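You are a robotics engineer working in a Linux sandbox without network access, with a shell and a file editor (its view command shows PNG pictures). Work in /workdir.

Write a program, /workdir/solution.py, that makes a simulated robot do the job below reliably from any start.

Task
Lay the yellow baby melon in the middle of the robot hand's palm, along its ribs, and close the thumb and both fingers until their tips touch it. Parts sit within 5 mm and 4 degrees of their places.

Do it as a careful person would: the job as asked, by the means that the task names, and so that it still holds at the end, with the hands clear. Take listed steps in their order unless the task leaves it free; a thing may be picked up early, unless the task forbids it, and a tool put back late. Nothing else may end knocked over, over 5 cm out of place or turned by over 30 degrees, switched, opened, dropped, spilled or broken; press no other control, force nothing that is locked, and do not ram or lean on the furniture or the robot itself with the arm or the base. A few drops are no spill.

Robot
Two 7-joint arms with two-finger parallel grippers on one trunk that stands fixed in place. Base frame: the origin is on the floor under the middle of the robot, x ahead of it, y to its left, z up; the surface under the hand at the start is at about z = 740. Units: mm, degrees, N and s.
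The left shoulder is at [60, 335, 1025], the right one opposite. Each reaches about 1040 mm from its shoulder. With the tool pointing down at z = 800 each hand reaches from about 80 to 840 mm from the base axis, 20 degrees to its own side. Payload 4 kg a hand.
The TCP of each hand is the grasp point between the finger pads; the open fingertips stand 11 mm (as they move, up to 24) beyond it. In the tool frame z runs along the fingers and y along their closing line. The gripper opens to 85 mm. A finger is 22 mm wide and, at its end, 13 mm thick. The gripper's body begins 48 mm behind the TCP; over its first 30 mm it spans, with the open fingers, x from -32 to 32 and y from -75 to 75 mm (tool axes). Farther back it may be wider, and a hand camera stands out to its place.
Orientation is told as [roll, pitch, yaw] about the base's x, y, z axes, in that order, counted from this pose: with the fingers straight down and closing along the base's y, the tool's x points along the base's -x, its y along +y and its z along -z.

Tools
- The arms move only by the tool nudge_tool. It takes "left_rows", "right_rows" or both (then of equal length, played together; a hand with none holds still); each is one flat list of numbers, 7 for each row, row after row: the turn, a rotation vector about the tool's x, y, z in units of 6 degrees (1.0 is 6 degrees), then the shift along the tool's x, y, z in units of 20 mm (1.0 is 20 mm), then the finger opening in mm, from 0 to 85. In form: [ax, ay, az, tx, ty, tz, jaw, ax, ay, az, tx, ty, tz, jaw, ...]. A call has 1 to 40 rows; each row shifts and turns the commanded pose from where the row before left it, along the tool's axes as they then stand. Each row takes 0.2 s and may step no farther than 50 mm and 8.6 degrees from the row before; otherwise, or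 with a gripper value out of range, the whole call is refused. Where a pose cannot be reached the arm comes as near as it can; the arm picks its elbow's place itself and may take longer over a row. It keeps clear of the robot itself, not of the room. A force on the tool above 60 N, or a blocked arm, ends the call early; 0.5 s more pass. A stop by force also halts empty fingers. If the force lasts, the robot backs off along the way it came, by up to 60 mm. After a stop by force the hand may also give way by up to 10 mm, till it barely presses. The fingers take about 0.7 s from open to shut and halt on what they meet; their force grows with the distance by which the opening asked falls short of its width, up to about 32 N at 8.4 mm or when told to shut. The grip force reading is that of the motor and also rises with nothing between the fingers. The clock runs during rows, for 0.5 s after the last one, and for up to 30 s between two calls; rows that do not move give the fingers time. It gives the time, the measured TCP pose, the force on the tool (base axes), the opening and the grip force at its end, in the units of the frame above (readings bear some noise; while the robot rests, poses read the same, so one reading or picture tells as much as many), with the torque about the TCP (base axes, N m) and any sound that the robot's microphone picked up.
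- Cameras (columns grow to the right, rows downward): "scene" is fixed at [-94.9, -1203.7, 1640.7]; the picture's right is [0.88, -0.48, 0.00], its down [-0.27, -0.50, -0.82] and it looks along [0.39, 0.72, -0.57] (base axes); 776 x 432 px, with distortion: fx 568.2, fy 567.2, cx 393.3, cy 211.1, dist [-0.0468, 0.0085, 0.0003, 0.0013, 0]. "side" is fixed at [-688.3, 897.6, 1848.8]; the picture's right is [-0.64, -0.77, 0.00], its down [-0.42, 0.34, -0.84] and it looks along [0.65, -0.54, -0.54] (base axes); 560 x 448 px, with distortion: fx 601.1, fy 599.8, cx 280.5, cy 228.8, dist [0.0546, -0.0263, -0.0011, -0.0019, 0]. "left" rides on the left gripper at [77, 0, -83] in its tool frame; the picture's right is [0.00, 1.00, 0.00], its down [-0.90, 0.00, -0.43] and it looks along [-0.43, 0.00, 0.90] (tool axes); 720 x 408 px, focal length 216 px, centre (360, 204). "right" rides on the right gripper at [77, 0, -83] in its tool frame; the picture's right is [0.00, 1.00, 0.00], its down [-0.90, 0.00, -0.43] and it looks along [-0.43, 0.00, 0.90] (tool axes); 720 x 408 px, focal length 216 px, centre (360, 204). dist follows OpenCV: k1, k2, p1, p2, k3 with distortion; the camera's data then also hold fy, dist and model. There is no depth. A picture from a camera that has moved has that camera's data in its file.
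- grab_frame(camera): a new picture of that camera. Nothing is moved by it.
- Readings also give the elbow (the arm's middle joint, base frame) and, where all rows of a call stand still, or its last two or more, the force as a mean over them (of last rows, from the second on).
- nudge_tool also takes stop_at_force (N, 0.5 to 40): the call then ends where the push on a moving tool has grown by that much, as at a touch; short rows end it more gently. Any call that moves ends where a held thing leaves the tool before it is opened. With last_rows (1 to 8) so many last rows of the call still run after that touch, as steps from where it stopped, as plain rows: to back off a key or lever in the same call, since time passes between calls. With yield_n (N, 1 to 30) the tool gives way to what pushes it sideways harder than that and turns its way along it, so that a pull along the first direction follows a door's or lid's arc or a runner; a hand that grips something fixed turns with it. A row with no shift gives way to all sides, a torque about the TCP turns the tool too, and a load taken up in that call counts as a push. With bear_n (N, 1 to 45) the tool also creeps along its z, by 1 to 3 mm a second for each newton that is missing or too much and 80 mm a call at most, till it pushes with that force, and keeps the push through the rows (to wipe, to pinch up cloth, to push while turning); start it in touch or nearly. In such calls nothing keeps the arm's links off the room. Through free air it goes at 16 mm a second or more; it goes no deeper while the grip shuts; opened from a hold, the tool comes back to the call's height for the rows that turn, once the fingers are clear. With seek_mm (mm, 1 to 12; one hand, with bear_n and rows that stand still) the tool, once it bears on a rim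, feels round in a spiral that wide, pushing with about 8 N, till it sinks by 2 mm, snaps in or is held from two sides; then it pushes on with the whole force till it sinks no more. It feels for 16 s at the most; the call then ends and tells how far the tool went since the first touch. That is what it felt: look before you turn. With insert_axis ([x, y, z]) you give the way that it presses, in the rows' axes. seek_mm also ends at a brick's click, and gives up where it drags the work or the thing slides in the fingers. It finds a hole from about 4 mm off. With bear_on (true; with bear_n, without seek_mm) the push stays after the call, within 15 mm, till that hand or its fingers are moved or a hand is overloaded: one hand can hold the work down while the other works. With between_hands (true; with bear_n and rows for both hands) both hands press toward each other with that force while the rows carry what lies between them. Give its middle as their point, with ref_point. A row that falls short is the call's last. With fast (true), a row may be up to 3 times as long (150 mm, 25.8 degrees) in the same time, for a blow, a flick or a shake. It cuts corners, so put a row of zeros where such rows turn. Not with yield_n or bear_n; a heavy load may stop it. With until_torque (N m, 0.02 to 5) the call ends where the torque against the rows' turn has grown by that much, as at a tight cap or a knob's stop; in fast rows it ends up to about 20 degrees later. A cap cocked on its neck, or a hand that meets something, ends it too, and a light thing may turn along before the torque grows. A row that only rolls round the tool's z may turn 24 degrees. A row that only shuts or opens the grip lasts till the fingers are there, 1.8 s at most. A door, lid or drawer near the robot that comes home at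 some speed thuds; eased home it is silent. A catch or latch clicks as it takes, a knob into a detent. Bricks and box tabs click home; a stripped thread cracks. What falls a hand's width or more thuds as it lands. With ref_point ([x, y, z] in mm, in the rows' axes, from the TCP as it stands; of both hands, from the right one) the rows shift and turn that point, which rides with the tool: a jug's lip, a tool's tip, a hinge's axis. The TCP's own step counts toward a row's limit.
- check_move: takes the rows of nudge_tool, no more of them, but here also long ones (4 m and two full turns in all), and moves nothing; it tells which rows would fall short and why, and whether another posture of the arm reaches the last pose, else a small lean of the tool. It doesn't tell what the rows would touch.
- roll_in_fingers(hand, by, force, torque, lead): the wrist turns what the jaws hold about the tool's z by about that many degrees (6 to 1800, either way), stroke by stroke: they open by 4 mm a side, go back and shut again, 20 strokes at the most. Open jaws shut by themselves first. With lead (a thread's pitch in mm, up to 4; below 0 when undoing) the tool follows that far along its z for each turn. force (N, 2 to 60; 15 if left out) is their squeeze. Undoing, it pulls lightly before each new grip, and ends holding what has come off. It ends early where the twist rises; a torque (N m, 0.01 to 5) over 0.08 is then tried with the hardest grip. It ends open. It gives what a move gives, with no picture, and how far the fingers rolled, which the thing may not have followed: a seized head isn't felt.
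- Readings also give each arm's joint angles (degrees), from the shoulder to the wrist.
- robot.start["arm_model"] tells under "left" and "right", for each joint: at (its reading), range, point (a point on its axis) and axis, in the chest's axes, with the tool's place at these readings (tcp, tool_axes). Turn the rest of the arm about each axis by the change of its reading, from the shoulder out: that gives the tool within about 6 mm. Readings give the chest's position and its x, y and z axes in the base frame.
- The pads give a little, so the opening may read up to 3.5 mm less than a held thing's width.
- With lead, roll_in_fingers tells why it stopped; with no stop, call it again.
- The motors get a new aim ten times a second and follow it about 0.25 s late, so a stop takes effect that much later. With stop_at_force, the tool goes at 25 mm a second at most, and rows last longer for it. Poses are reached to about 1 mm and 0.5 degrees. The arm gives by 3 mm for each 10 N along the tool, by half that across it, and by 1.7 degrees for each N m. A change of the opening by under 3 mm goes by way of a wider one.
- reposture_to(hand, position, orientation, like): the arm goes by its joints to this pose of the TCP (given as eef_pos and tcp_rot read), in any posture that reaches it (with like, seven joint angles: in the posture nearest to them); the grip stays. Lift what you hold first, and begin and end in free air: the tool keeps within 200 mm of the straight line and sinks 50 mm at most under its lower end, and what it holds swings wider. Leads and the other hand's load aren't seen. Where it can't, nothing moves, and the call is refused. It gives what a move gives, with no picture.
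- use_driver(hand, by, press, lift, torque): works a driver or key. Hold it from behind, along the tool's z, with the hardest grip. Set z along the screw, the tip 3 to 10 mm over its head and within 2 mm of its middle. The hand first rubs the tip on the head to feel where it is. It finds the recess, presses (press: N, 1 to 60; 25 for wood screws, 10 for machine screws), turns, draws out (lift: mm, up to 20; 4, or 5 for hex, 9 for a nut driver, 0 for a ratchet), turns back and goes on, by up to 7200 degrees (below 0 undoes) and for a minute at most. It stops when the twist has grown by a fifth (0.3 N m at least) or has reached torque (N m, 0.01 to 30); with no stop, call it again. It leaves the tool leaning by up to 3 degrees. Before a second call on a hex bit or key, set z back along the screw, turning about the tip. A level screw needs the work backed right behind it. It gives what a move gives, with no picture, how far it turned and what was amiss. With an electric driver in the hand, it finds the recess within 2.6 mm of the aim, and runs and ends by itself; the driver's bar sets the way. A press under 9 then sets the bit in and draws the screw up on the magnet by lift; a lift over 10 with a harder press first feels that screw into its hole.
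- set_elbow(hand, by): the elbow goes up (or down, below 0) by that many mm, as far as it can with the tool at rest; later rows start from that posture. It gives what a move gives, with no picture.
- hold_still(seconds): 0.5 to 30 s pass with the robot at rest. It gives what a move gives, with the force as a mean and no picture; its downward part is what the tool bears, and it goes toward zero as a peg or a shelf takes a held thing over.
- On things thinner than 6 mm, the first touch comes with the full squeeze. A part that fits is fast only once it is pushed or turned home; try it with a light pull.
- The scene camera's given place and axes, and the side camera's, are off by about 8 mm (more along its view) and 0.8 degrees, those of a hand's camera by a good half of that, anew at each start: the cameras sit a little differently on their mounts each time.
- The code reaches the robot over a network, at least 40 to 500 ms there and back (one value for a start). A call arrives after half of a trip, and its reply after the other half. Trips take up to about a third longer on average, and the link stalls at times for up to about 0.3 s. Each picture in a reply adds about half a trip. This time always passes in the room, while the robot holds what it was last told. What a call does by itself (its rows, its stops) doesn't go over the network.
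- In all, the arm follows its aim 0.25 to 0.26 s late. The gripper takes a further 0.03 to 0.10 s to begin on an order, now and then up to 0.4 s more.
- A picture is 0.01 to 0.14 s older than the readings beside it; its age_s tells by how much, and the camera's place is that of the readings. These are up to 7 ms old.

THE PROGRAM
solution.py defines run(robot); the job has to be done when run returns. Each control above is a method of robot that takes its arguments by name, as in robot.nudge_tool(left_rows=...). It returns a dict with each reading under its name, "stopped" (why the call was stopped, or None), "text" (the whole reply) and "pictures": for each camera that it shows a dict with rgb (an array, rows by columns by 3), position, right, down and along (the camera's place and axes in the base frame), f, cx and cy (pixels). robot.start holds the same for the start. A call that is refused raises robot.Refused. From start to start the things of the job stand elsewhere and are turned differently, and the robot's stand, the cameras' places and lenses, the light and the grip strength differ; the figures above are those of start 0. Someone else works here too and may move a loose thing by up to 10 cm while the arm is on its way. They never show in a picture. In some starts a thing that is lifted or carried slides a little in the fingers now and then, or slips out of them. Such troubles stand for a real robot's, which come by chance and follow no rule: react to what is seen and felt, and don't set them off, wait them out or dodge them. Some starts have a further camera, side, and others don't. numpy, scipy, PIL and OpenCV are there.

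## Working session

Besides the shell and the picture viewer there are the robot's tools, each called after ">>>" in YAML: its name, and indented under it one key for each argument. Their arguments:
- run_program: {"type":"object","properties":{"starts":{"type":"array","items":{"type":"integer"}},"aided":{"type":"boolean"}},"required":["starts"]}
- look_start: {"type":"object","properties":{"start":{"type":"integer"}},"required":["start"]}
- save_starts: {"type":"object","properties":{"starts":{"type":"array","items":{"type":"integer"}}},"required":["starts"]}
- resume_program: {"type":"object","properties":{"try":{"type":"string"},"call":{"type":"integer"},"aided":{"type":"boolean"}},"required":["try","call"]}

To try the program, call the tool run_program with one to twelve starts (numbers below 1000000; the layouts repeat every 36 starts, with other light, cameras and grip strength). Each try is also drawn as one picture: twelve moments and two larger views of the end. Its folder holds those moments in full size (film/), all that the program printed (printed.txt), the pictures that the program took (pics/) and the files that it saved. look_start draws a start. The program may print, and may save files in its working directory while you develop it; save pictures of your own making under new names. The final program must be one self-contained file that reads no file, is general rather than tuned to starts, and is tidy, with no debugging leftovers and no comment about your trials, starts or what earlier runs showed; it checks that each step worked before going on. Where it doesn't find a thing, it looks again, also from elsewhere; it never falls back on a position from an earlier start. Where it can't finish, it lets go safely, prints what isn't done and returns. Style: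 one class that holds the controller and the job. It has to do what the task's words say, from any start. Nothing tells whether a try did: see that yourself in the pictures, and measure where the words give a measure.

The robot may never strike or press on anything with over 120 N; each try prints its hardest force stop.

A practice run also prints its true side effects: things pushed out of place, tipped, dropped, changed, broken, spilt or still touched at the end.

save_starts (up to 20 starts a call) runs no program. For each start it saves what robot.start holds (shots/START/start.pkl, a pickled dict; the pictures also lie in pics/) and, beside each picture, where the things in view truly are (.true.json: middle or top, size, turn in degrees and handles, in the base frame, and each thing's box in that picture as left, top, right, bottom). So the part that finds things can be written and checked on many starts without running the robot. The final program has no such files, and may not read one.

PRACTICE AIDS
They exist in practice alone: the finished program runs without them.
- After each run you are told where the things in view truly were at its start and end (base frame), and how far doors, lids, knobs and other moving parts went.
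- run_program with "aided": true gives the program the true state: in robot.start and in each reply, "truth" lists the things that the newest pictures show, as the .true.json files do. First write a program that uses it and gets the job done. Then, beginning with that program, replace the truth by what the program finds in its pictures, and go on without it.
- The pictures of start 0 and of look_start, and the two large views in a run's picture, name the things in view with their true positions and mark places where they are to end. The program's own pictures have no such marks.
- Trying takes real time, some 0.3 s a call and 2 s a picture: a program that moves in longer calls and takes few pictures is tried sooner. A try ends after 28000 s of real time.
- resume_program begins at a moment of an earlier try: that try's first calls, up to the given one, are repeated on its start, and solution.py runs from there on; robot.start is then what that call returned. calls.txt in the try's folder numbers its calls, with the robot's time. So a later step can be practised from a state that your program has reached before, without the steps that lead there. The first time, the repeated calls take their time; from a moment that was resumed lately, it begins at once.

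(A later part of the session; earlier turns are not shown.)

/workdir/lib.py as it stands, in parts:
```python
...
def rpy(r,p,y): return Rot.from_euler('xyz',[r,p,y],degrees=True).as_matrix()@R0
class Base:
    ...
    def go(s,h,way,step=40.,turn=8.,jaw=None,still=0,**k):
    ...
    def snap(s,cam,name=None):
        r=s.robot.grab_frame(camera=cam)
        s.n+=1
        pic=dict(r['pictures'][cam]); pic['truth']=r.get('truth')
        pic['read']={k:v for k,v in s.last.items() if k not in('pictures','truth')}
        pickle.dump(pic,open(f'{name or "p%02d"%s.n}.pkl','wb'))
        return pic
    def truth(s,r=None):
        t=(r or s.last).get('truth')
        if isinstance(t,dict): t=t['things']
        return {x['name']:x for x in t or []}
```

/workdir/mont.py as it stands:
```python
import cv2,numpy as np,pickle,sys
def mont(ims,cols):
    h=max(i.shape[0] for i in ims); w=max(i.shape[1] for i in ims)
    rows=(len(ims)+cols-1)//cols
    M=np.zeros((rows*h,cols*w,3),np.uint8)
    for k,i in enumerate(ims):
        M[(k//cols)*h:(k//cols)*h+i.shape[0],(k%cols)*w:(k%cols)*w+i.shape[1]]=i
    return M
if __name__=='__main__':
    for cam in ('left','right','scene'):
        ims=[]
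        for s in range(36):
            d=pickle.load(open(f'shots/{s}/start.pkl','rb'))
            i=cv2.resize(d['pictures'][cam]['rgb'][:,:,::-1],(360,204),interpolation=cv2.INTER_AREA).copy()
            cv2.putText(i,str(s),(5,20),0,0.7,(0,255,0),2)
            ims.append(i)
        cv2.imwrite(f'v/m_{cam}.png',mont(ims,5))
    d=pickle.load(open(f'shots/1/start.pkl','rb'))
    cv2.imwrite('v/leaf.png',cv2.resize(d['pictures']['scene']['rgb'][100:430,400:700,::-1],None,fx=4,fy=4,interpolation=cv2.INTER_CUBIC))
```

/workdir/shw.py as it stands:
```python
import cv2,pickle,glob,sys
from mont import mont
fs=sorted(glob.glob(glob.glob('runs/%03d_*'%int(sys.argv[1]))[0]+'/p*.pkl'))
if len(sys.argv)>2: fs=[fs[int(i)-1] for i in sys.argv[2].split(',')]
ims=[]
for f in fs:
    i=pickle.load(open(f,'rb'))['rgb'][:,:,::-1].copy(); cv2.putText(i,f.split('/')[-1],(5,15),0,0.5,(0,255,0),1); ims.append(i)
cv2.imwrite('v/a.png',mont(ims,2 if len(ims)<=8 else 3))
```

View /workdir/v/a.png

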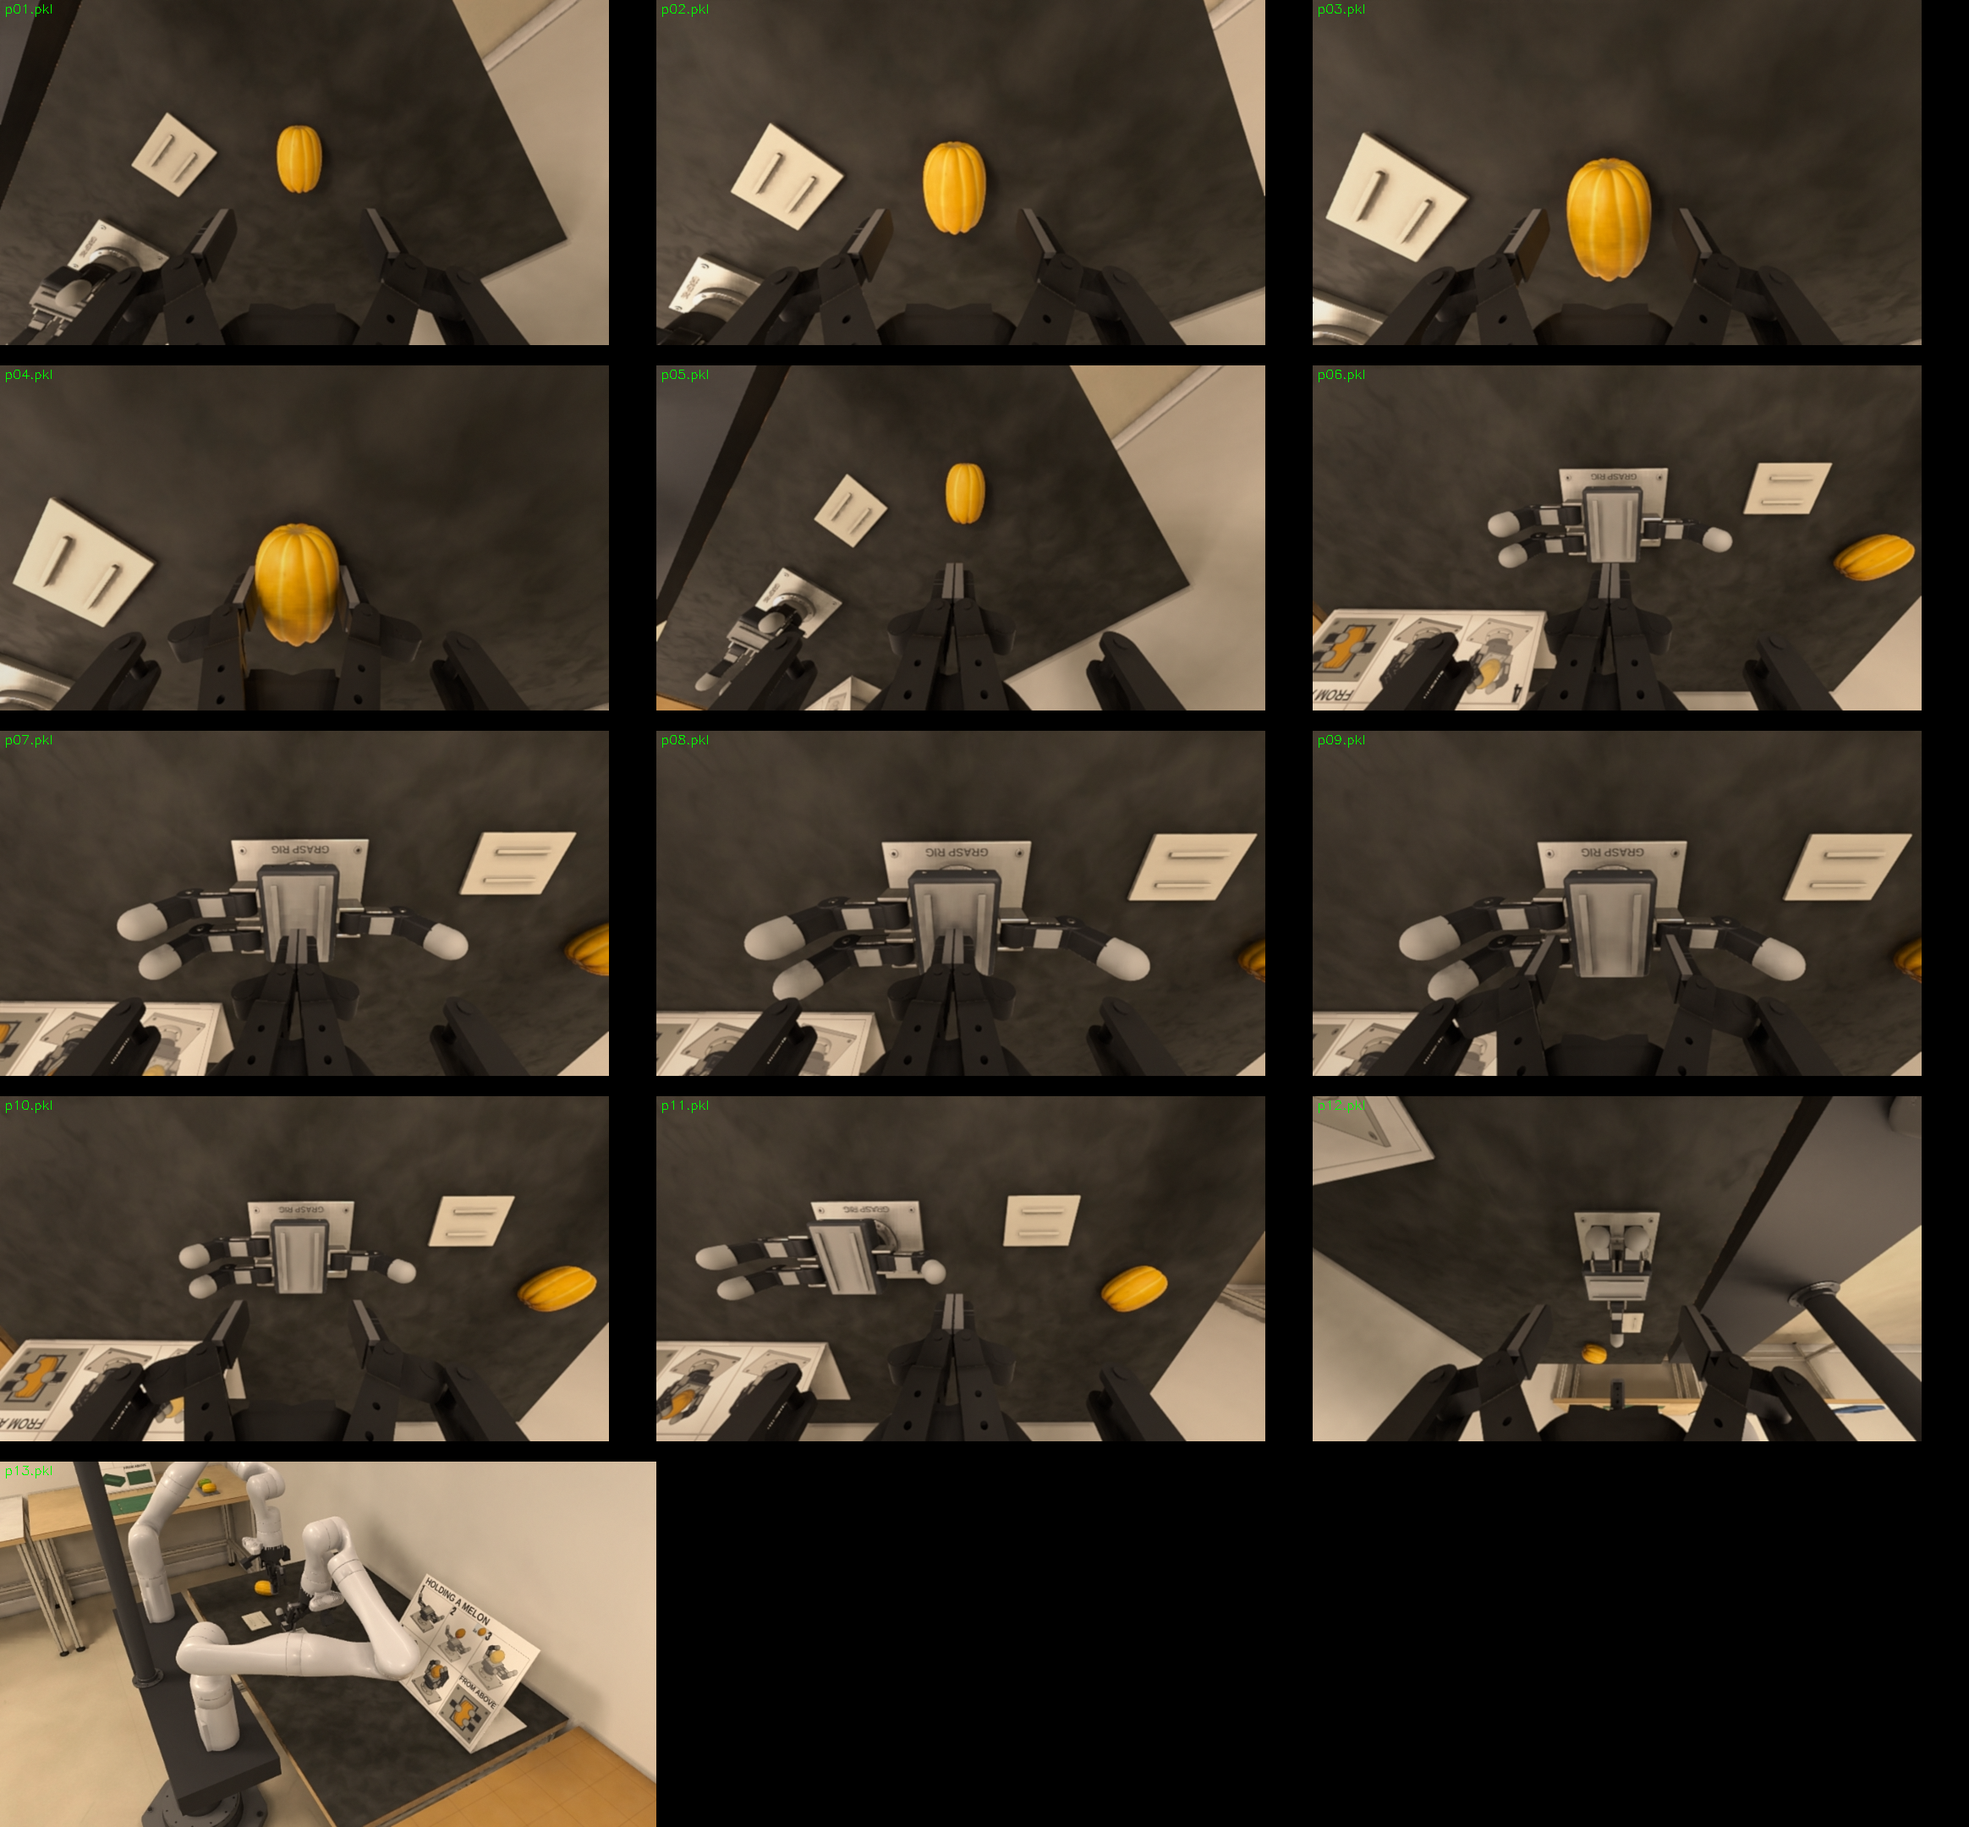

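View /workdir/runs/005_start0/film.png

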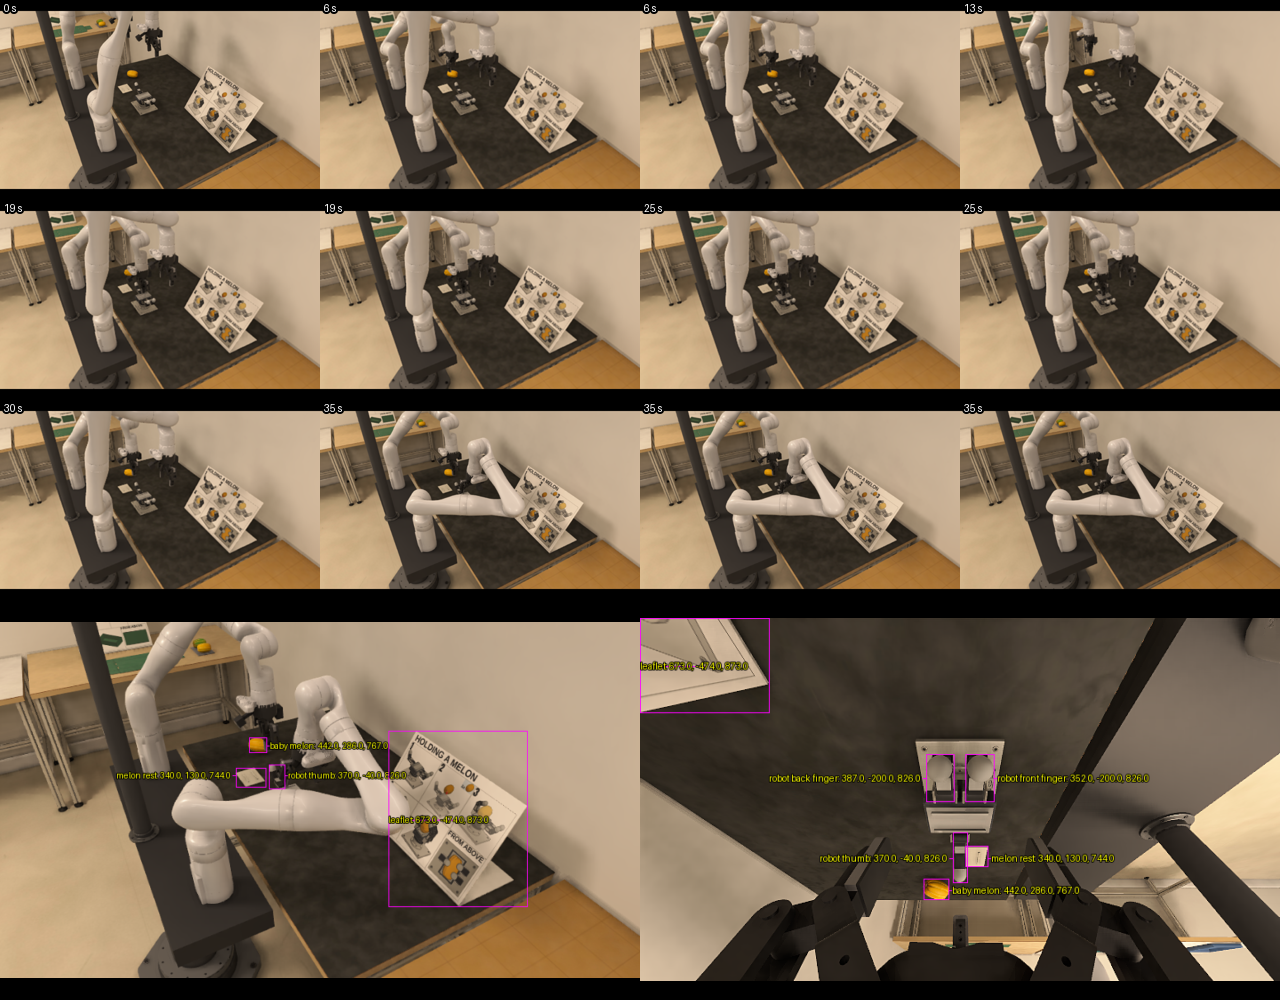

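```bash
cd /workdir; cat lib.py > solution.py; cat >> solution.py <<'E'
def run(robot):
    b=Base(robot)
    T=b.truth(); m=T['baby melon']; C=np.array(T['robot thumb']['pivot'])-[0,46,76]
    h='left'
    b.go('right',[((400,-350,1050),rpy(0,0,0))])
    for k in range(3):
        b.snap(h); m=b.truth()['baby melon']
        yaw=(m['yaw']+90)%180-90
        M=np.array(m['centre']); R=rpy(0,0,yaw)
        b.go(h,[(M+[0,0,120],R),(M+[0,0,50],R)],jaw=85)
        b.go(h,[(M+[0,0,0],R)],step=10); b.snap(h)
        b.go(h,[(M+[0,0,0],R)],jaw=0); b.snap(h)
        print(b.truth()['baby melon'])
        r=b.go(h,[(M+[0,0,170],R)],step=20,still=3); b.snap(h)
        print(b.truth()['baby melon'])
        if r['stopped']: continue
        R=rpy(0,0,0)
        r=b.go(h,[(C+[0,0,190],R)],step=20,still=3); b.snap(h)
        print(b.truth()['baby melon'])
        if not r['stopped']: break
    b.go(h,[(C+[0,0,125],R)],step=20,still=3); b.snap(h)
    print(b.truth()['baby melon'])
    r=b.go(h,[(C+[0,0,100],R)],step=1,stop_at_force=3); b.snap(h)
    print(r['text'])
    print(b.truth()['baby melon'])
    b.go(h,[b.cmd[h]],jaw=70); b.snap(h)
    print(b.truth()['baby melon'])
    b.go(h,[(C+[0,0,190],R)]); b.snap(h)
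    print(b.truth()['baby melon'])
    b.go(h,[(C+[0,130,190],R)],jaw=0,still=3); b.snap(h)
E
```

```text
(no output)
```

>>> run_program:
  starts: [0,1]
  aided: true

```text
start 0: the program ran to its end; ended at 32 s after 21 calls; force stops 0; side effects: none; picture: runs/006_start0/film.png
truly, at the start (base frame, mm): baby melon middle [455.0, 258.0, 767.0], turned -44.0 degrees; robot back finger middle [387.0, -200.0, 826.0], turned to -0.0 degrees (shut 0.0, open 96.0); robot thumb middle [370.0, -40.0, 826.0], turned to -0.0 degrees (shut 0.0, open 96.0); robot front finger middle [352.0, -200.0, 826.0], turned to -0.0 degrees (shut 0.0, open 96.0); melon rest middle [340.0, 130.0, 744.0], turned -90.0 degrees
truly, at the end (base frame, mm): baby melon middle [371.0, -120.0, 851.0], turned 0.0 degrees; robot thumb middle [370.0, -40.0, 826.0], turned to -0.0 degrees (shut 0.0, open 96.0); melon rest middle [340.0, 130.0, 744.0], turned -90.0 degrees; robot front finger middle [352.0, -200.0, 826.0], turned to -0.0 degrees (shut 0.0, open 96.0); robot back finger middle [387.0, -200.0, 826.0], turned to -0.0 degrees (shut 0.0, open 96.0); leaflet middle [673.0, -474.0, 873.0], turned -91.0 degrees
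truly, parts that move: robot back finger turns from 0 (shut) to 96 (open) degrees: -0 at the start, -0 to -0 on the way, -0 at the end; robot thumb turns from 0 (shut) to 96 (open) degrees: -0 at the start, -0 to -0 on the way, -0 at the end; robot front finger turns from 0 (shut) to 96 (open) degrees: -0 at the start, -0 to -0 on the way, -0 at the end
-1.4] T [0.0, 0.03, 0.04] open 53.2 31.7 stop None []
{'name': 'baby melon', 'centre': [369.0, -120.0, 930.0], 'size': [79.0, 54.0, 54.0], 'yaw': 0.0, 'tilt': 1, 'foot_top_z': [902.0, 958.0]}
left t 21.2 err [-0.1  0.5  1.5] [0.1 0.1 0.2] p [ 369.9 -119.5  866.5] F [0.6, 0.3, -1.3] T [0.0, -0.02, 0.0] open 53.2 31.5 stop None []
{'name': 'baby melon', 'centre': [370.0, -120.0, 864.0], 'size': [79.0, 54.0, 54.0], 'yaw': 0.0, 'tilt': 1, 'foot_top_z': [837.0, 892.0]}
left t 25.7 err [ 0.4  0.1 13. ] [0.1 0.  0.2] p [ 370.4 -119.9  853. ] F [0.8, -0.2, 0.7] T [-0.02, -0.03, 0.01] open 53.2 31.5 stop stopped in row 16 (left hand): the force on the tool changed by as much as was asked; the commanded pose now lies on the row's line, as far along as the tool got []
time: 25.7
left_eef_pos: [370.4, -119.9, 853.0]
left_tcp_rot: [0.1, 0.0, 0.2]
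left_contact_force: [0.8, -0.2, 0.7]
left_torque: [-0.02, -0.03, 0.01]
left_opening: 53.2
left_finger_force: 31.5
left_joint angles: [29.7, 53.4, -51.2, 79.5, 42.6, 67.4, 94.0]
left_elbow: [356.6, 171.3, 1277.1]
right_eef_pos: [400.0, -349.9, 1050.8]
right_tcp_rot: [0.0, 0.0, -0.1]
right_contact_force: [0.4, 0.0, 0.1]
right_torque: [-0.03, 0.03, 0.01]
right_opening: 85.3
right_finger_force: 0.1
right_joint angles: [-46.1, 9.1, -49.0, 99.1, 7.1, 75.0, 175.5]
right_elbow: [94.8, -377.2, 1441.5]
left joints allow a turn about the tool's z of: [90.0, -340.0]
chest position: [-0.1, 0.0, 1024.8]
chest axes: [[1.0, 0.0, 0.0], [0.0, 1.0, 0.0], [0.0, 0.0, 1.0]]
stopped in row 16 (left hand): the force on the tool changed by as much as was asked; the commanded pose now lies on the row's line, as far along as the tool got
{'name': 'baby melon', 'centre': [371.0, -120.0, 851.0], 'size': [79.0, 54.0, 54.0], 'yaw': 0.0, 'tilt': 1, 'foot_top_z': [823.0, 878.0]}
left t 27.2 err [0.  0.  0.1] [0. 0. 0.] p [ 370.4 -119.9  853.1] F [0.2, -0.4, 0.2] T [0.0, 0.01, 0.04] open 70.1 0.0 stop None []
{'name': 'baby melon', 'centre': [371.0, -120.0, 851.0], 'size': [79.0, 54.0, 54.0], 'yaw': 0.0, 'tilt': 1, 'foot_top_z': [823.0, 878.0]}
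left t 28.8 err [ 0.   0.4 -0.2] [ 0.   0.1 -0.3] p [ 370.  -119.6  929.8] F [-0.4, 0.8, -1.6] T [-0.01, -0.01, 0.0] open 70.1 0.1 stop None []
{'name': 'baby melon', 'centre': [371.0, -120.0, 851.0], 'size': [79.0, 54.0, 54.0], 'yaw': 0.0, 'tilt': 1, 'foot_top_z': [823.0, 878.0]}
left t 31.4 err [-1.2  0.6  0.2] [ 0.2 -0.1 -0.4] p [368.8  10.6 930.2] F [0.8, -0.3, 0.5] T [-0.04, 0.03, -0.01] open 0.1 25.8 stop None []

start 1: the program ran to its end; ended at 25 s after 21 calls; force stops 0; side effects: none; picture: runs/006_start1/film.png
truly, at the start (base frame, mm): baby melon middle [485.0, 103.0, 767.0], turned -32.0 degrees; robot back finger middle [387.0, -150.0, 826.0], turned to -0.0 degrees (shut 0.0, open 96.0); robot front finger middle [352.0, -150.0, 826.0], turned to -0.0 degrees (shut 0.0, open 96.0); robot thumb middle [370.0, 10.0, 826.0], turned to -0.0 degrees (shut 0.0, open 96.0); leaflet middle [723.0, -355.0, 873.0], turned -89.0 degrees; melon rest middle [340.0, 180.0, 744.0], turned -90.0 degrees
truly, at the end (base frame, mm): baby melon middle [372.0, -70.0, 851.0], turned -1.0 degrees; robot thumb middle [370.0, 10.0, 826.0], turned to -0.0 degrees (shut 0.0, open 96.0); melon rest middle [340.0, 180.0, 744.0], turned -90.0 degrees; robot front finger middle [352.0, -150.0, 826.0], turned to -0.0 degrees (shut 0.0, open 96.0); robot back finger middle [387.0, -150.0, 826.0], turned to -0.0 degrees (shut 0.0, open 96.0); leaflet middle [723.0, -355.0, 873.0], turned -89.0 degrees
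truly, parts that move: robot back finger turns from 0 (shut) to 96 (open) degrees: -0 at the start, -0 to -0 on the way, -0 at the end; robot front finger turns from 0 (shut) to 96 (open) degrees: -0 at the start, -0 to -0 on the way, -0 at the end; robot thumb turns from 0 (shut) to 96 (open) degrees: -0 at the start, -0 to -0 on the way, -0 at the end
.0] T [0.02, 0.0, -0.01] open 53.1 39.7 stop None []
{'name': 'baby melon', 'centre': [372.0, -71.0, 930.0], 'size': [79.0, 54.0, 54.0], 'yaw': -1.0, 'tilt': 2, 'foot_top_z': [902.0, 958.0]}
left t 16.3 err [1.4 0.1 0.6] [ 0.2 -0.  -0. ] p [371.4 -69.9 865.6] F [0.2, -0.2, -1.3] T [0.0, 0.01, 0.01] open 53.1 40.6 stop None []
{'name': 'baby melon', 'centre': [373.0, -70.0, 865.0], 'size': [79.0, 54.0, 54.0], 'yaw': -1.0, 'tilt': 2, 'foot_top_z': [837.0, 893.0]}
left t 20.6 err [ 0.3  0.  11.2] [ 0.2 -0.  -0.1] p [370.3 -70.  851.2] F [0.0, -0.8, -0.5] T [-0.01, 0.03, -0.02] open 53.1 40.2 stop stopped in row 18 (left hand): the force on the tool changed by as much as was asked; the commanded pose now lies on the row's line, as far along as the tool got []
time: 20.6
left_eef_pos: [370.3, -70.0, 851.2]
left_tcp_rot: [0.2, 0.0, -0.1]
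left_contact_force: [0.0, -0.8, -0.5]
left_torque: [-0.01, 0.03, -0.02]
left_opening: 53.1
left_finger_force: 40.2
left_joint angles: [35.5, 41.7, -27.8, 89.4, 22.5, 54.7, 109.6]
left_elbow: [291.5, 173.9, 1342.1]
right_eef_pos: [399.6, -349.1, 1048.8]
right_tcp_rot: [0.0, 0.0, -0.1]
right_contact_force: [-0.4, -0.3, 0.3]
right_torque: [-0.01, 0.01, 0.01]
right_opening: 85.2
right_finger_force: 0.2
right_joint angles: [-45.8, 9.1, -48.7, 99.5, 7.1, 74.6, 175.5]
right_elbow: [98.9, -378.8, 1440.5]
left joints allow a turn about the tool's z of: [90.0, -350.0]
chest position: [0.2, 0.0, 1024.9]
chest axes: [[1.0, 0.0, 0.0], [0.0, 1.0, 0.0], [0.0, 0.0, 1.0]]
stopped in row 18 (left hand): the force on the tool changed by as much as was asked; the commanded pose now lies on the row's line, as far along as the tool got
{'name': 'baby melon', 'centre': [372.0, -70.0, 851.0], 'size': [79.0, 54.0, 54.0], 'yaw': -1.0, 'tilt': 2, 'foot_top_z': [823.0, 879.0]}
left t 21.7 err [0.  0.1 0. ] [-0.   0.   0.1] p [370.3 -69.9 851.2] F [0.7, -0.4, 0.1] T [-0.01, -0.03, -0.05] open 70.3 0.0 stop None []
{'name': 'baby melon', 'centre': [372.0, -70.0, 851.0], 'size': [79.0, 54.0, 54.0], 'yaw': -1.0, 'tilt': 1, 'foot_top_z': [823.0, 878.0]}
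left t 22.8 err [-0.3 -1.4  2.2] [-0.  -0.1 -0.1] p [369.7 -71.4 932.2] F [-0.2, 0.9, 0.1] T [0.02, 0.0, -0.01] open 70.3 0.1 stop None []
{'name': 'baby melon', 'centre': [372.0, -70.0, 851.0], 'size': [79.0, 54.0, 54.0], 'yaw': -1.0, 'tilt': 1, 'foot_top_z': [823.0, 878.0]}
left t 24.9 err [-1.5  1.1  0.7] [-0.2 -0.   0. ] p [368.5  61.1 930.7] F [0.9, -0.1, -0.2] T [0.0, 0.02, 0.0] open 0.3 33.0 stop None []
```

```bash
cd /workdir; grep -v '^left_\|^right_\|^chest' runs/006_start0/printed.txt | head -20 | cut -c1-220;  python3 shw.py 6; cat lib.py > solution.py; cat >> solution.py <<'E'
def push_pose(C,side,x,q,gap=0.):
    # contact on the back of the distal link
    a=np.radians(q); lean=max(0,40-q*40/45.)
    d=np.array([np.cos(a+np.radians(60)),np.sin(a+np.radians(60))]); n=np.array([d[1],-d[0]])
    tip=np.array([46,76])+41*np.array([np.cos(a),np.sin(a)])+38*d
    c=tip-4*d+(12+gap)*n
    l=np.radians(lean); up=np.array([np.sin(l),np.cos(l)]); out=np.array([np.cos(l),-np.sin(l)])
    t=c+24*up+13*out
    return C+[x,side*t[0],t[1]], rpy(-side*lean,0,0)
def run(robot):
    b=Base(robot); b.jaw['left']=0
    C=np.array([370,-120,740.]); h='left'
    p,R=push_pose(C,1,0,0,12)
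    b.go(h,[(C+[0,190,190],R),(p,R)],step=20); b.snap(h)
    for q in [0,5,10,20,30,40,50,60,65,70,74,77,80,83,86]:
        r=b.go(h,[push_pose(C,1,0,q)],step=2,turn=2,still=4); 
        if q in (0,30,60,74,86): b.snap(h)
        T=b.truth(); print(q,T['robot thumb']['now'],T['baby melon']['centre'],T['baby melon']['tilt'])
        if np.linalg.norm(r['left_contact_force'])>20: break
    b.go(h,[push_pose(C,1,0,q,15)],step=3,still=4); b.snap(h)
    T=b.truth(); print(q,T['robot thumb']['now'],T['baby melon']['centre'],T['baby melon']['tilt'])
    b.go(h,[(C+[0,130,230],rpy(0,0,0))],still=3); b.snap(h)
E
```

```text
right t 2.4 err [0.  0.1 0.7] [ 0.1 -0.   0. ] p [ 400.  -349.9 1050.7] F [0.1, 0.6, -0.3] T [-0.02, 0.02, 0.01] open 85.3 0.0 stop None []
left t 5.4 err [2.1 0.6 2.3] [ 0.   -0.14 -0.1 ] p [457.1 258.6 819.3] F [0.4, 0.0, 1.3] T [-0.02, -0.01, -0.05] open 85.4 0.1 stop None []
left t 7.2 err [-0.5  0.8  1.3] [ 0.   -0.14 -0.1 ] p [454.5 258.8 768.3] F [-0.6, 0.3, 0.3] T [0.01, -0.01, 0.0] open 85.4 0.0 stop None []
left t 9.5 err [-0.3  0.6  1.8] [ 0.07 -0.21 -0.1 ] p [454.7 258.6 768.8] F [-1.3, 0.4, 2.3] T [0.01, 0.0, -0.01] open 53.2 31.3 stop None []
{'name': 'baby melon', 'centre': [455.0, 259.0, 767.0], 'size': [79.0, 54.0, 54.0], 'yaw': -44.0, 'tilt': 1, 'foot_top_z': [739.0, 794.0]}
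left t 13.0 err [-0.9 -0.7  1. ] [ 0.07 -0.21 -0.1 ] p [454.1 257.3 938. ] F [0.7, 0.6, -0.7] T [-0.02, -0.03, -0.03] open 53.2 31.0 stop None []
{'name': 'baby melon', 'centre': [454.0, 257.0, 936.0], 'size': [79.0, 54.0, 54.0], 'yaw': -44.0, 'tilt': 1, 'foot_top_z': [908.0, 963.0]}
left t 18.7 err [-0.7  0.2  2. ] [ 0.1 -0.  -0.3] p [ 369.3 -119.8  932. ] F [-0.2, 0.3, -1.4] T [0.0, 0.03, 0.04] open 53.2 31.7 stop None []
{'name': 'baby melon', 'centre': [369.0, -120.0, 930.0], 'size': [79.0, 54.0, 54.0], 'yaw': 0.0, 'tilt': 1, 'foot_top_z': [902.0, 958.0]}
left t 21.2 err [-0.1  0.5  1.5] [0.1 0.1 0.2] p [ 369.9 -119.5  866.5] F [0.6, 0.3, -1.3] T [0.0, -0.02, 0.0] open 53.2 31.5 stop None []
{'name': 'baby melon', 'centre': [370.0, -120.0, 864.0], 'size': [79.0, 54.0, 54.0], 'yaw': 0.0, 'tilt': 1, 'foot_top_z': [837.0, 892.0]}
left t 25.7 err [ 0.4  0.1 13. ] [0.1 0.  0.2] p [ 370.4 -119.9  853. ] F [0.8, -0.2, 0.7] T [-0.02, -0.03, 0.01] open 53.2 31.5 stop stopped in row 16 (left hand): the force on the tool changed by as much as was asked; 
time: 25.7
left joints allow a turn about the tool's z of: [90.0, -340.0]
stopped in row 16 (left hand): the force on the tool changed by as much as was asked; the commanded pose now lies on the row's line, as far along as the tool got
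{'name': 'baby melon', 'centre': [371.0, -120.0, 851.0], 'size': [79.0, 54.0, 54.0], 'yaw': 0.0, 'tilt': 1, 'foot_top_z': [823.0, 878.0]}
left t 27.2 err [0.  0.  0.1] [0. 0. 0.] p [ 370.4 -119.9  853.1] F [0.2, -0.4, 0.2] T [0.0, 0.01, 0.04] open 70.1 0.0 stop None []
{'name': 'baby melon', 'centre': [371.0, -120.0, 851.0], 'size': [79.0, 54.0, 54.0], 'yaw': 0.0, 'tilt': 1, 'foot_top_z': [823.0, 878.0]}
left t 28.8 err [ 0.   0.4 -0.2] [ 0.   0.1 -0.3] p [ 370.  -119.6  929.8] F [-0.4, 0.8, -1.6] T [-0.01, -0.01, 0.0] open 70.1 0.1 stop None []
{'name': 'baby melon', 'centre': [371.0, -120.0, 851.0], 'size': [79.0, 54.0, 54.0], 'yaw': 0.0, 'tilt': 1, 'foot_top_z': [823.0, 878.0]}
```

View /workdir/v/a.png

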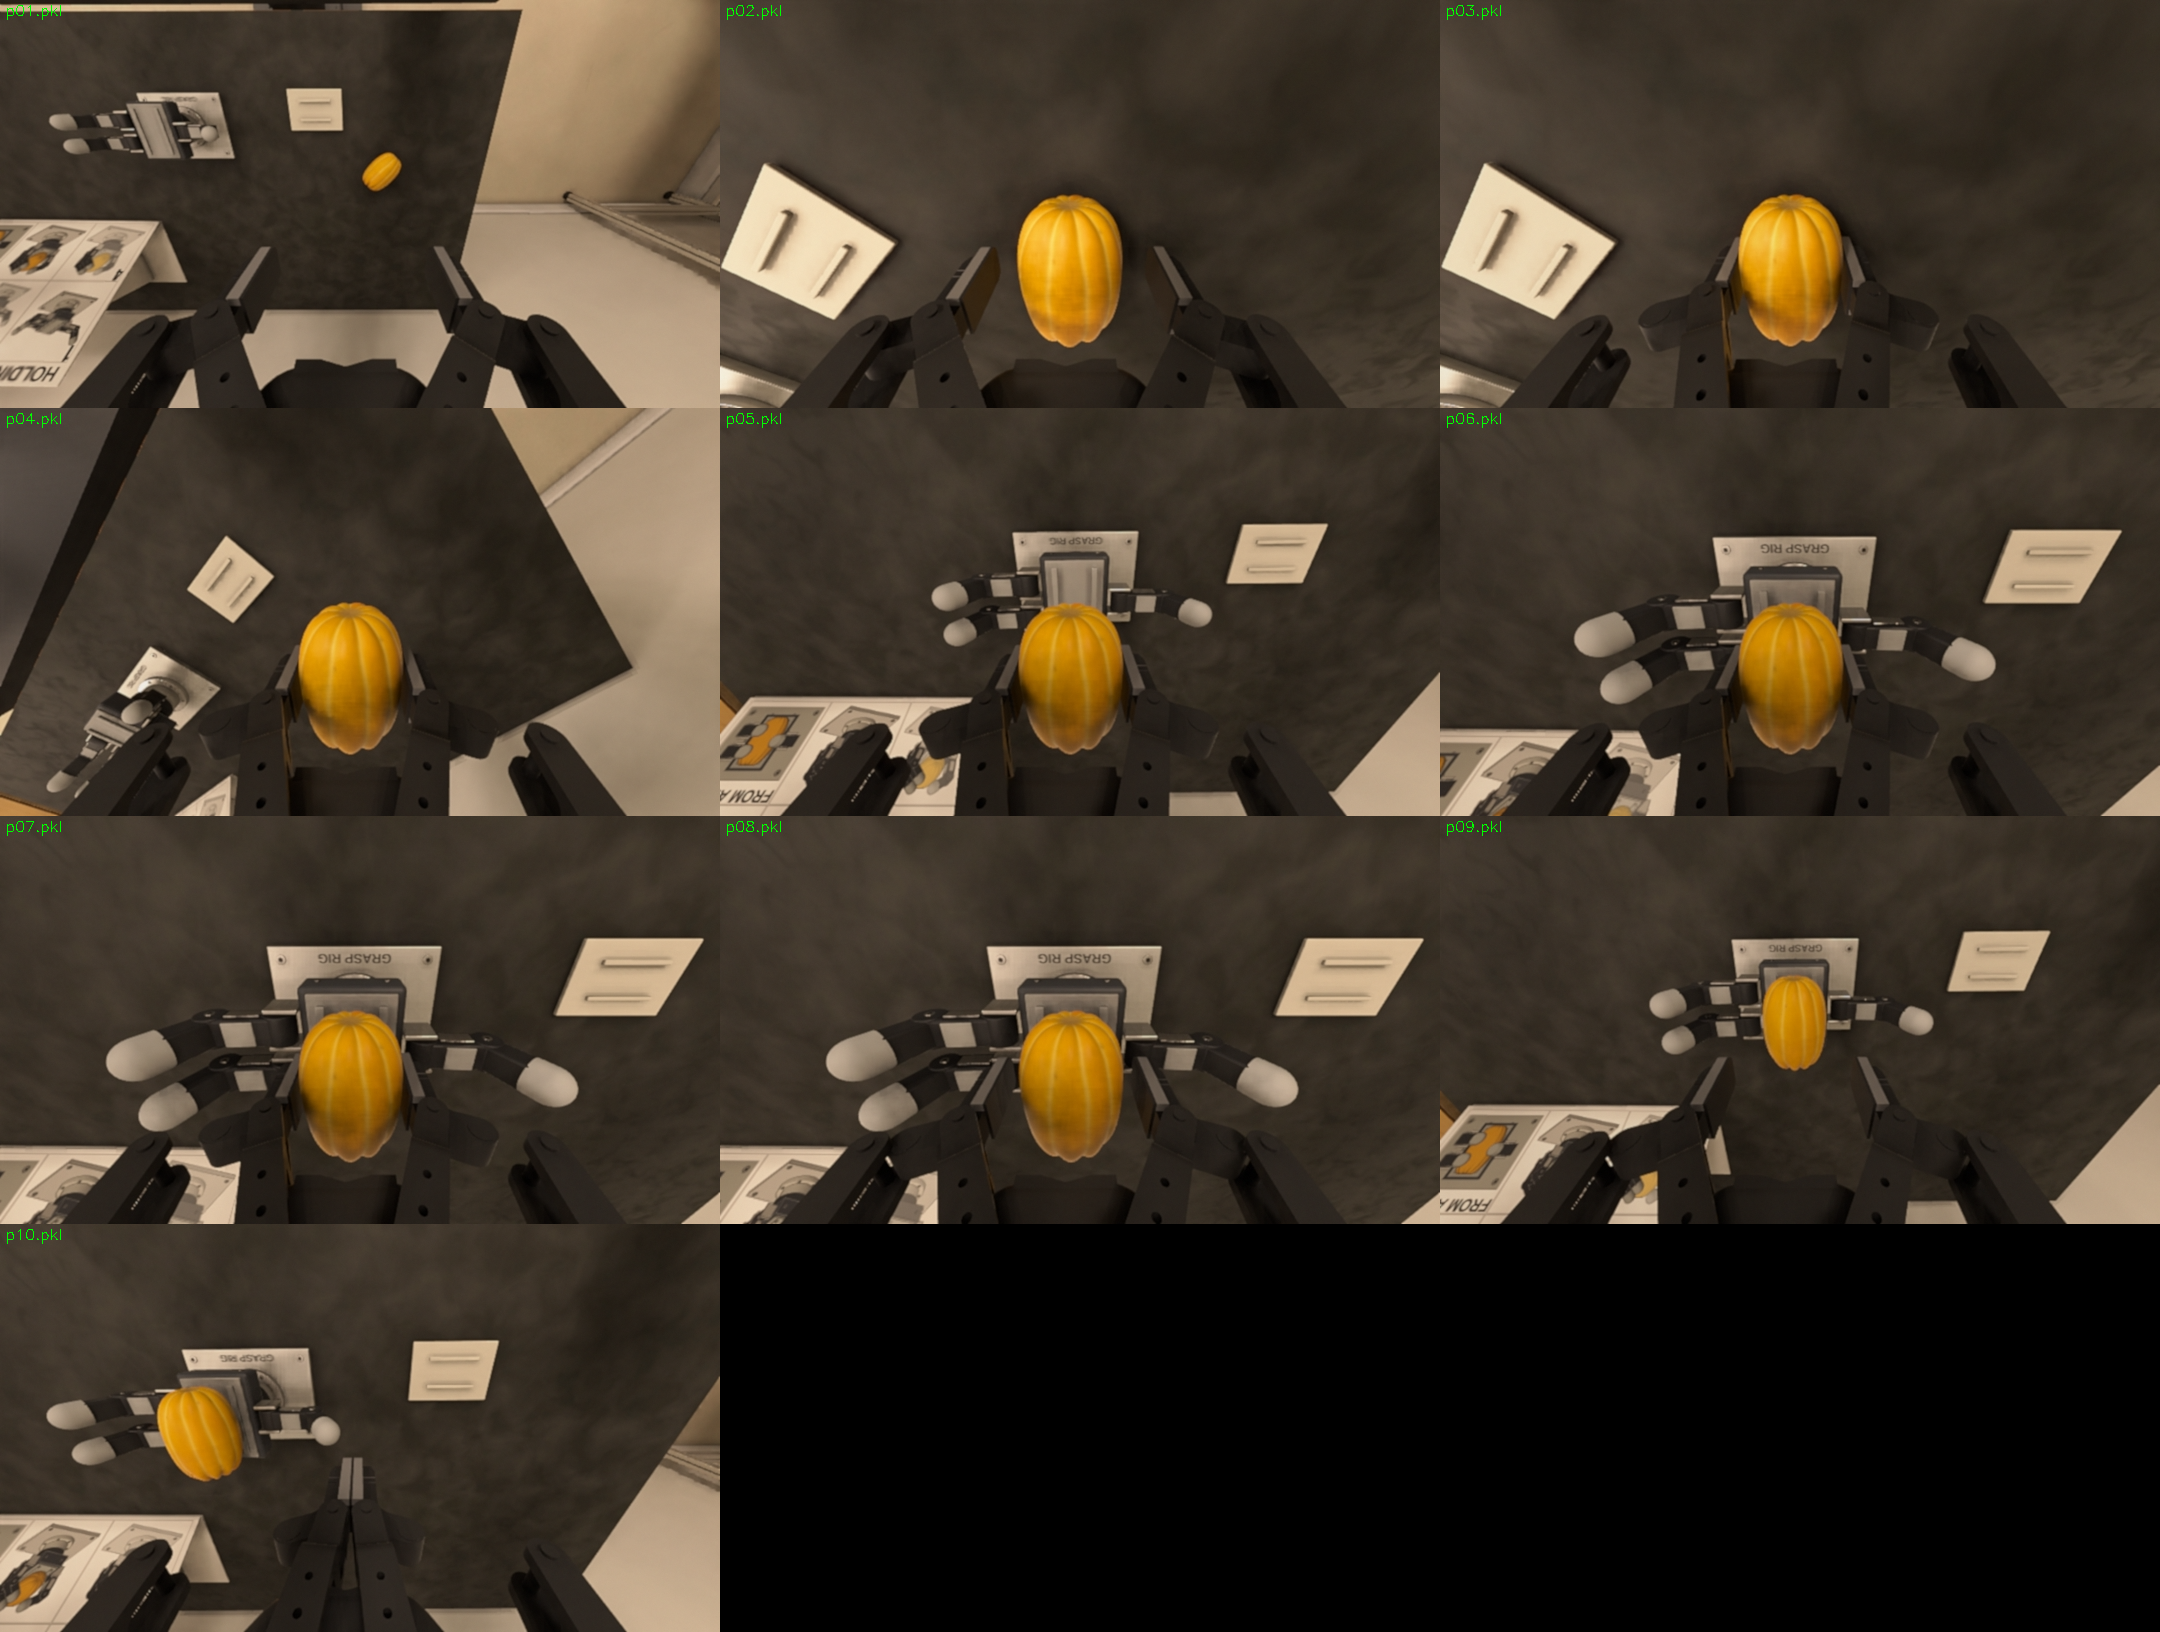

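>>> resume_program:
  try: "006_start0"
  call: 21
  aided: true

```text
start 0: the program ran to its end; ended at 81 s after 26 calls; force stops 0; side effects: none; picture: runs/007_start0/film.png
truly, at the start (base frame, mm): baby melon middle [455.0, 258.0, 767.0], turned -44.0 degrees; robot back finger middle [387.0, -200.0, 826.0], turned to -0.0 degrees (shut 0.0, open 96.0); robot thumb middle [370.0, -40.0, 826.0], turned to -0.0 degrees (shut 0.0, open 96.0); robot front finger middle [352.0, -200.0, 826.0], turned to -0.0 degrees (shut 0.0, open 96.0); melon rest middle [340.0, 130.0, 744.0], turned -90.0 degrees
truly, at the end (base frame, mm): baby melon middle [371.0, -120.0, 851.0], turned 0.0 degrees; robot thumb middle [370.0, -79.0, 851.0], turned to 80.7 degrees (shut 0.0, open 96.0); robot back finger middle [387.0, -200.0, 826.0], turned to -0.0 degrees (shut 0.0, open 96.0); robot front finger middle [352.0, -200.0, 826.0], turned to -0.0 degrees (shut 0.0, open 96.0); melon rest middle [340.0, 130.0, 744.0], turned -90.0 degrees; leaflet middle [673.0, -474.0, 873.0], turned -91.0 degrees
truly, parts that move: robot back finger turns from 0 (shut) to 96 (open) degrees: -0 at the start, -0 to -0 on the way, -0 at the end; robot thumb turns from 0 (shut) to 96 (open) degrees: -0 at the start, -0 to 80.7 on the way, 80.7 at the end; robot front finger turns from 0 (shut) to 96 (open) degrees: -0 at the start, -0 to -0 on the way, -0 at the end
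 p [370.6  13.2 864.5] F [-0.5, 2.2, -0.1] T [0.05, 0.05, 0.0] open 0.1 26.2 stop None []
10 6.0 [371.0, -120.0, 851.0] 1
left t 46.1 err [ 0.6  0.4 -0.7] [ 0.12 -0.   -0.2 ] p [370.6   3.8 878. ] F [2.3, 2.3, 0.8] T [0.03, -0.02, -0.03] open 0.1 25.7 stop None []
20 15.7 [371.0, -120.0, 851.0] 1
left t 49.4 err [0.3 0.3 0. ] [-0.17 -0.1  -0.3 ] p [370.3  -8.  890.9] F [-0.8, 1.2, 0.7] T [0.04, -0.01, -0.04] open 0.1 25.7 stop None []
30 26.3 [371.0, -120.0, 851.0] 1
left t 53.1 err [ 0.6 -0.7  0.3] [ 0.04 -0.3  -0.3 ] p [370.6 -22.6 901.1] F [0.4, 2.0, 0.6] T [0.0, -0.02, 0.02] open 0.1 26.0 stop None []
40 37.1 [371.0, -120.0, 851.0] 1
left t 56.3 err [ 0.7 -0.7  0.5] [ 0.   0.2 -0.2] p [370.7 -35.7 908. ] F [-0.2, 2.1, 1.4] T [0.03, 0.0, 0.04] open 0.1 25.5 stop None []
50 46.4 [371.0, -120.0, 851.0] 1
left t 59.2 err [0.8 0.7 0. ] [ 0.   0.2 -0.2] p [370.8 -46.4 911. ] F [-0.2, 0.9, 1.1] T [-0.02, 0.03, 0.01] open 0.1 25.4 stop None []
60 55.0 [371.0, -120.0, 851.0] 1
left t 62.0 err [ 0.6 -0.4  0.2] [ 0.   0.1 -0.2] p [370.6 -53.7 912.1] F [0.9, 1.0, 2.0] T [0.01, 0.0, 0.01] open 0.1 26.0 stop None []
65 60.3 [371.0, -120.0, 851.0] 1
left t 64.4 err [ 0.5 -0.9  0.3] [ 0.   0.1 -0.2] p [370.5 -60.5 912.6] F [1.2, 1.0, 3.4] T [-0.02, -0.01, 0.03] open 0.1 26.1 stop None []
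70 65.6 [371.0, -120.0, 851.0] 1
left t 66.5 err [-0.2 -0.6 -0.4] [ 0.   0.2 -0.2] p [369.8 -65.3 911.8] F [-0.2, 0.7, 1.1] T [-0.03, -0.01, 0.0] open 0.1 26.0 stop None []
74 70.0 [371.0, -120.0, 851.0] 1
left t 68.8 err [ 0.4 -0.4 -0.1] [ 0.1  0.2 -0.2] p [370.4 -68.9 911.8] F [-0.3, 0.4, 0.6] T [0.01, -0.04, 0.02] open 0.1 25.9 stop None []
77 72.9 [371.0, -120.0, 851.0] 1
left t 70.8 err [ 0.2 -0.3  0.3] [ 0.   0.1 -0.2] p [370.2 -72.5 911.7] F [1.5, 0.9, 0.4] T [0.0, -0.01, -0.01] open 0.1 26.1 stop None []
80 75.6 [371.0, -120.0, 851.0] 1
left t 72.8 err [ 0.1 -0.7  0.4] [ 0.   0.2 -0.2] p [370.1 -76.6 911.1] F [0.6, 0.4, 2.0] T [0.0, -0.01, 0.0] open 0.1 26.0 stop None []
83 78.7 [371.0, -120.0, 851.0] 1
left t 74.7 err [0.1 0.2 0.3] [ 0.1  0.2 -0.2] p [370.1 -79.4 910.2] F [-1.5, 2.8, 1.8] T [0.02, 0.01, -0.03] open 0.1 25.7 stop None []
86 80.7 [371.0, -120.0, 851.0] 1
left t 77.8 err [ 0.1 -1.6  0.2] [ 0.   0.2 -0.2] p [370.1 -72.8 922.5] F [0.3, 0.2, -0.5] T [-0.01, 0.0, -0.01] open 0.1 25.7 stop None []
86 80.7 [371.0, -120.0, 851.0] 1
left t 80.2 err [ 1.3 -0.6  0.1] [ 0.   0.2 -0.2] p [371.3   9.4 970.1] F [0.1, -0.1, -0.2] T [0.01, 0.01, 0.0] open 0.1 25.9 stop None []
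```

```bash
cd /workdir; head -8 runs/007_start0/printed.txt | cut -c1-220;  python3 shw.py 7
```

```text
left t 34.1 err [ 0.4  0.8 -1.2] [ 0.  -0.  -0.2] p [370.4  31.  842.3] F [-0.3, 0.9, 0.4] T [-0.01, -0.04, -0.01] open 0.1 25.7 stop None []
left t 37.3 err [ 0.9 -0.3 -1.1] [-0.  -0.1 -0.1] p [370.9  19.5 848.4] F [-0.5, 0.2, -0.5] T [-0.01, -0.01, -0.01] open 0.1 26.1 stop None []
0 -0.0 [371.0, -120.0, 851.0] 1
left t 40.2 err [ 1.4  0.4 -0.8] [-0.14  0.1  -0.1 ] p [371.4  17.  856.5] F [0.7, 1.3, -0.8] T [0.01, 0.0, 0.01] open 0.1 26.1 stop None []
5 1.0 [371.0, -120.0, 851.0] 1
left t 42.7 err [ 0.6  0.4 -0.3] [-0.19  0.   -0.1 ] p [370.6  13.2 864.5] F [-0.5, 2.2, -0.1] T [0.05, 0.05, 0.0] open 0.1 26.2 stop None []
10 6.0 [371.0, -120.0, 851.0] 1
left t 46.1 err [ 0.6  0.4 -0.7] [ 0.12 -0.   -0.2 ] p [370.6   3.8 878. ] F [2.3, 2.3, 0.8] T [0.03, -0.02, -0.03] open 0.1 25.7 stop None []
```

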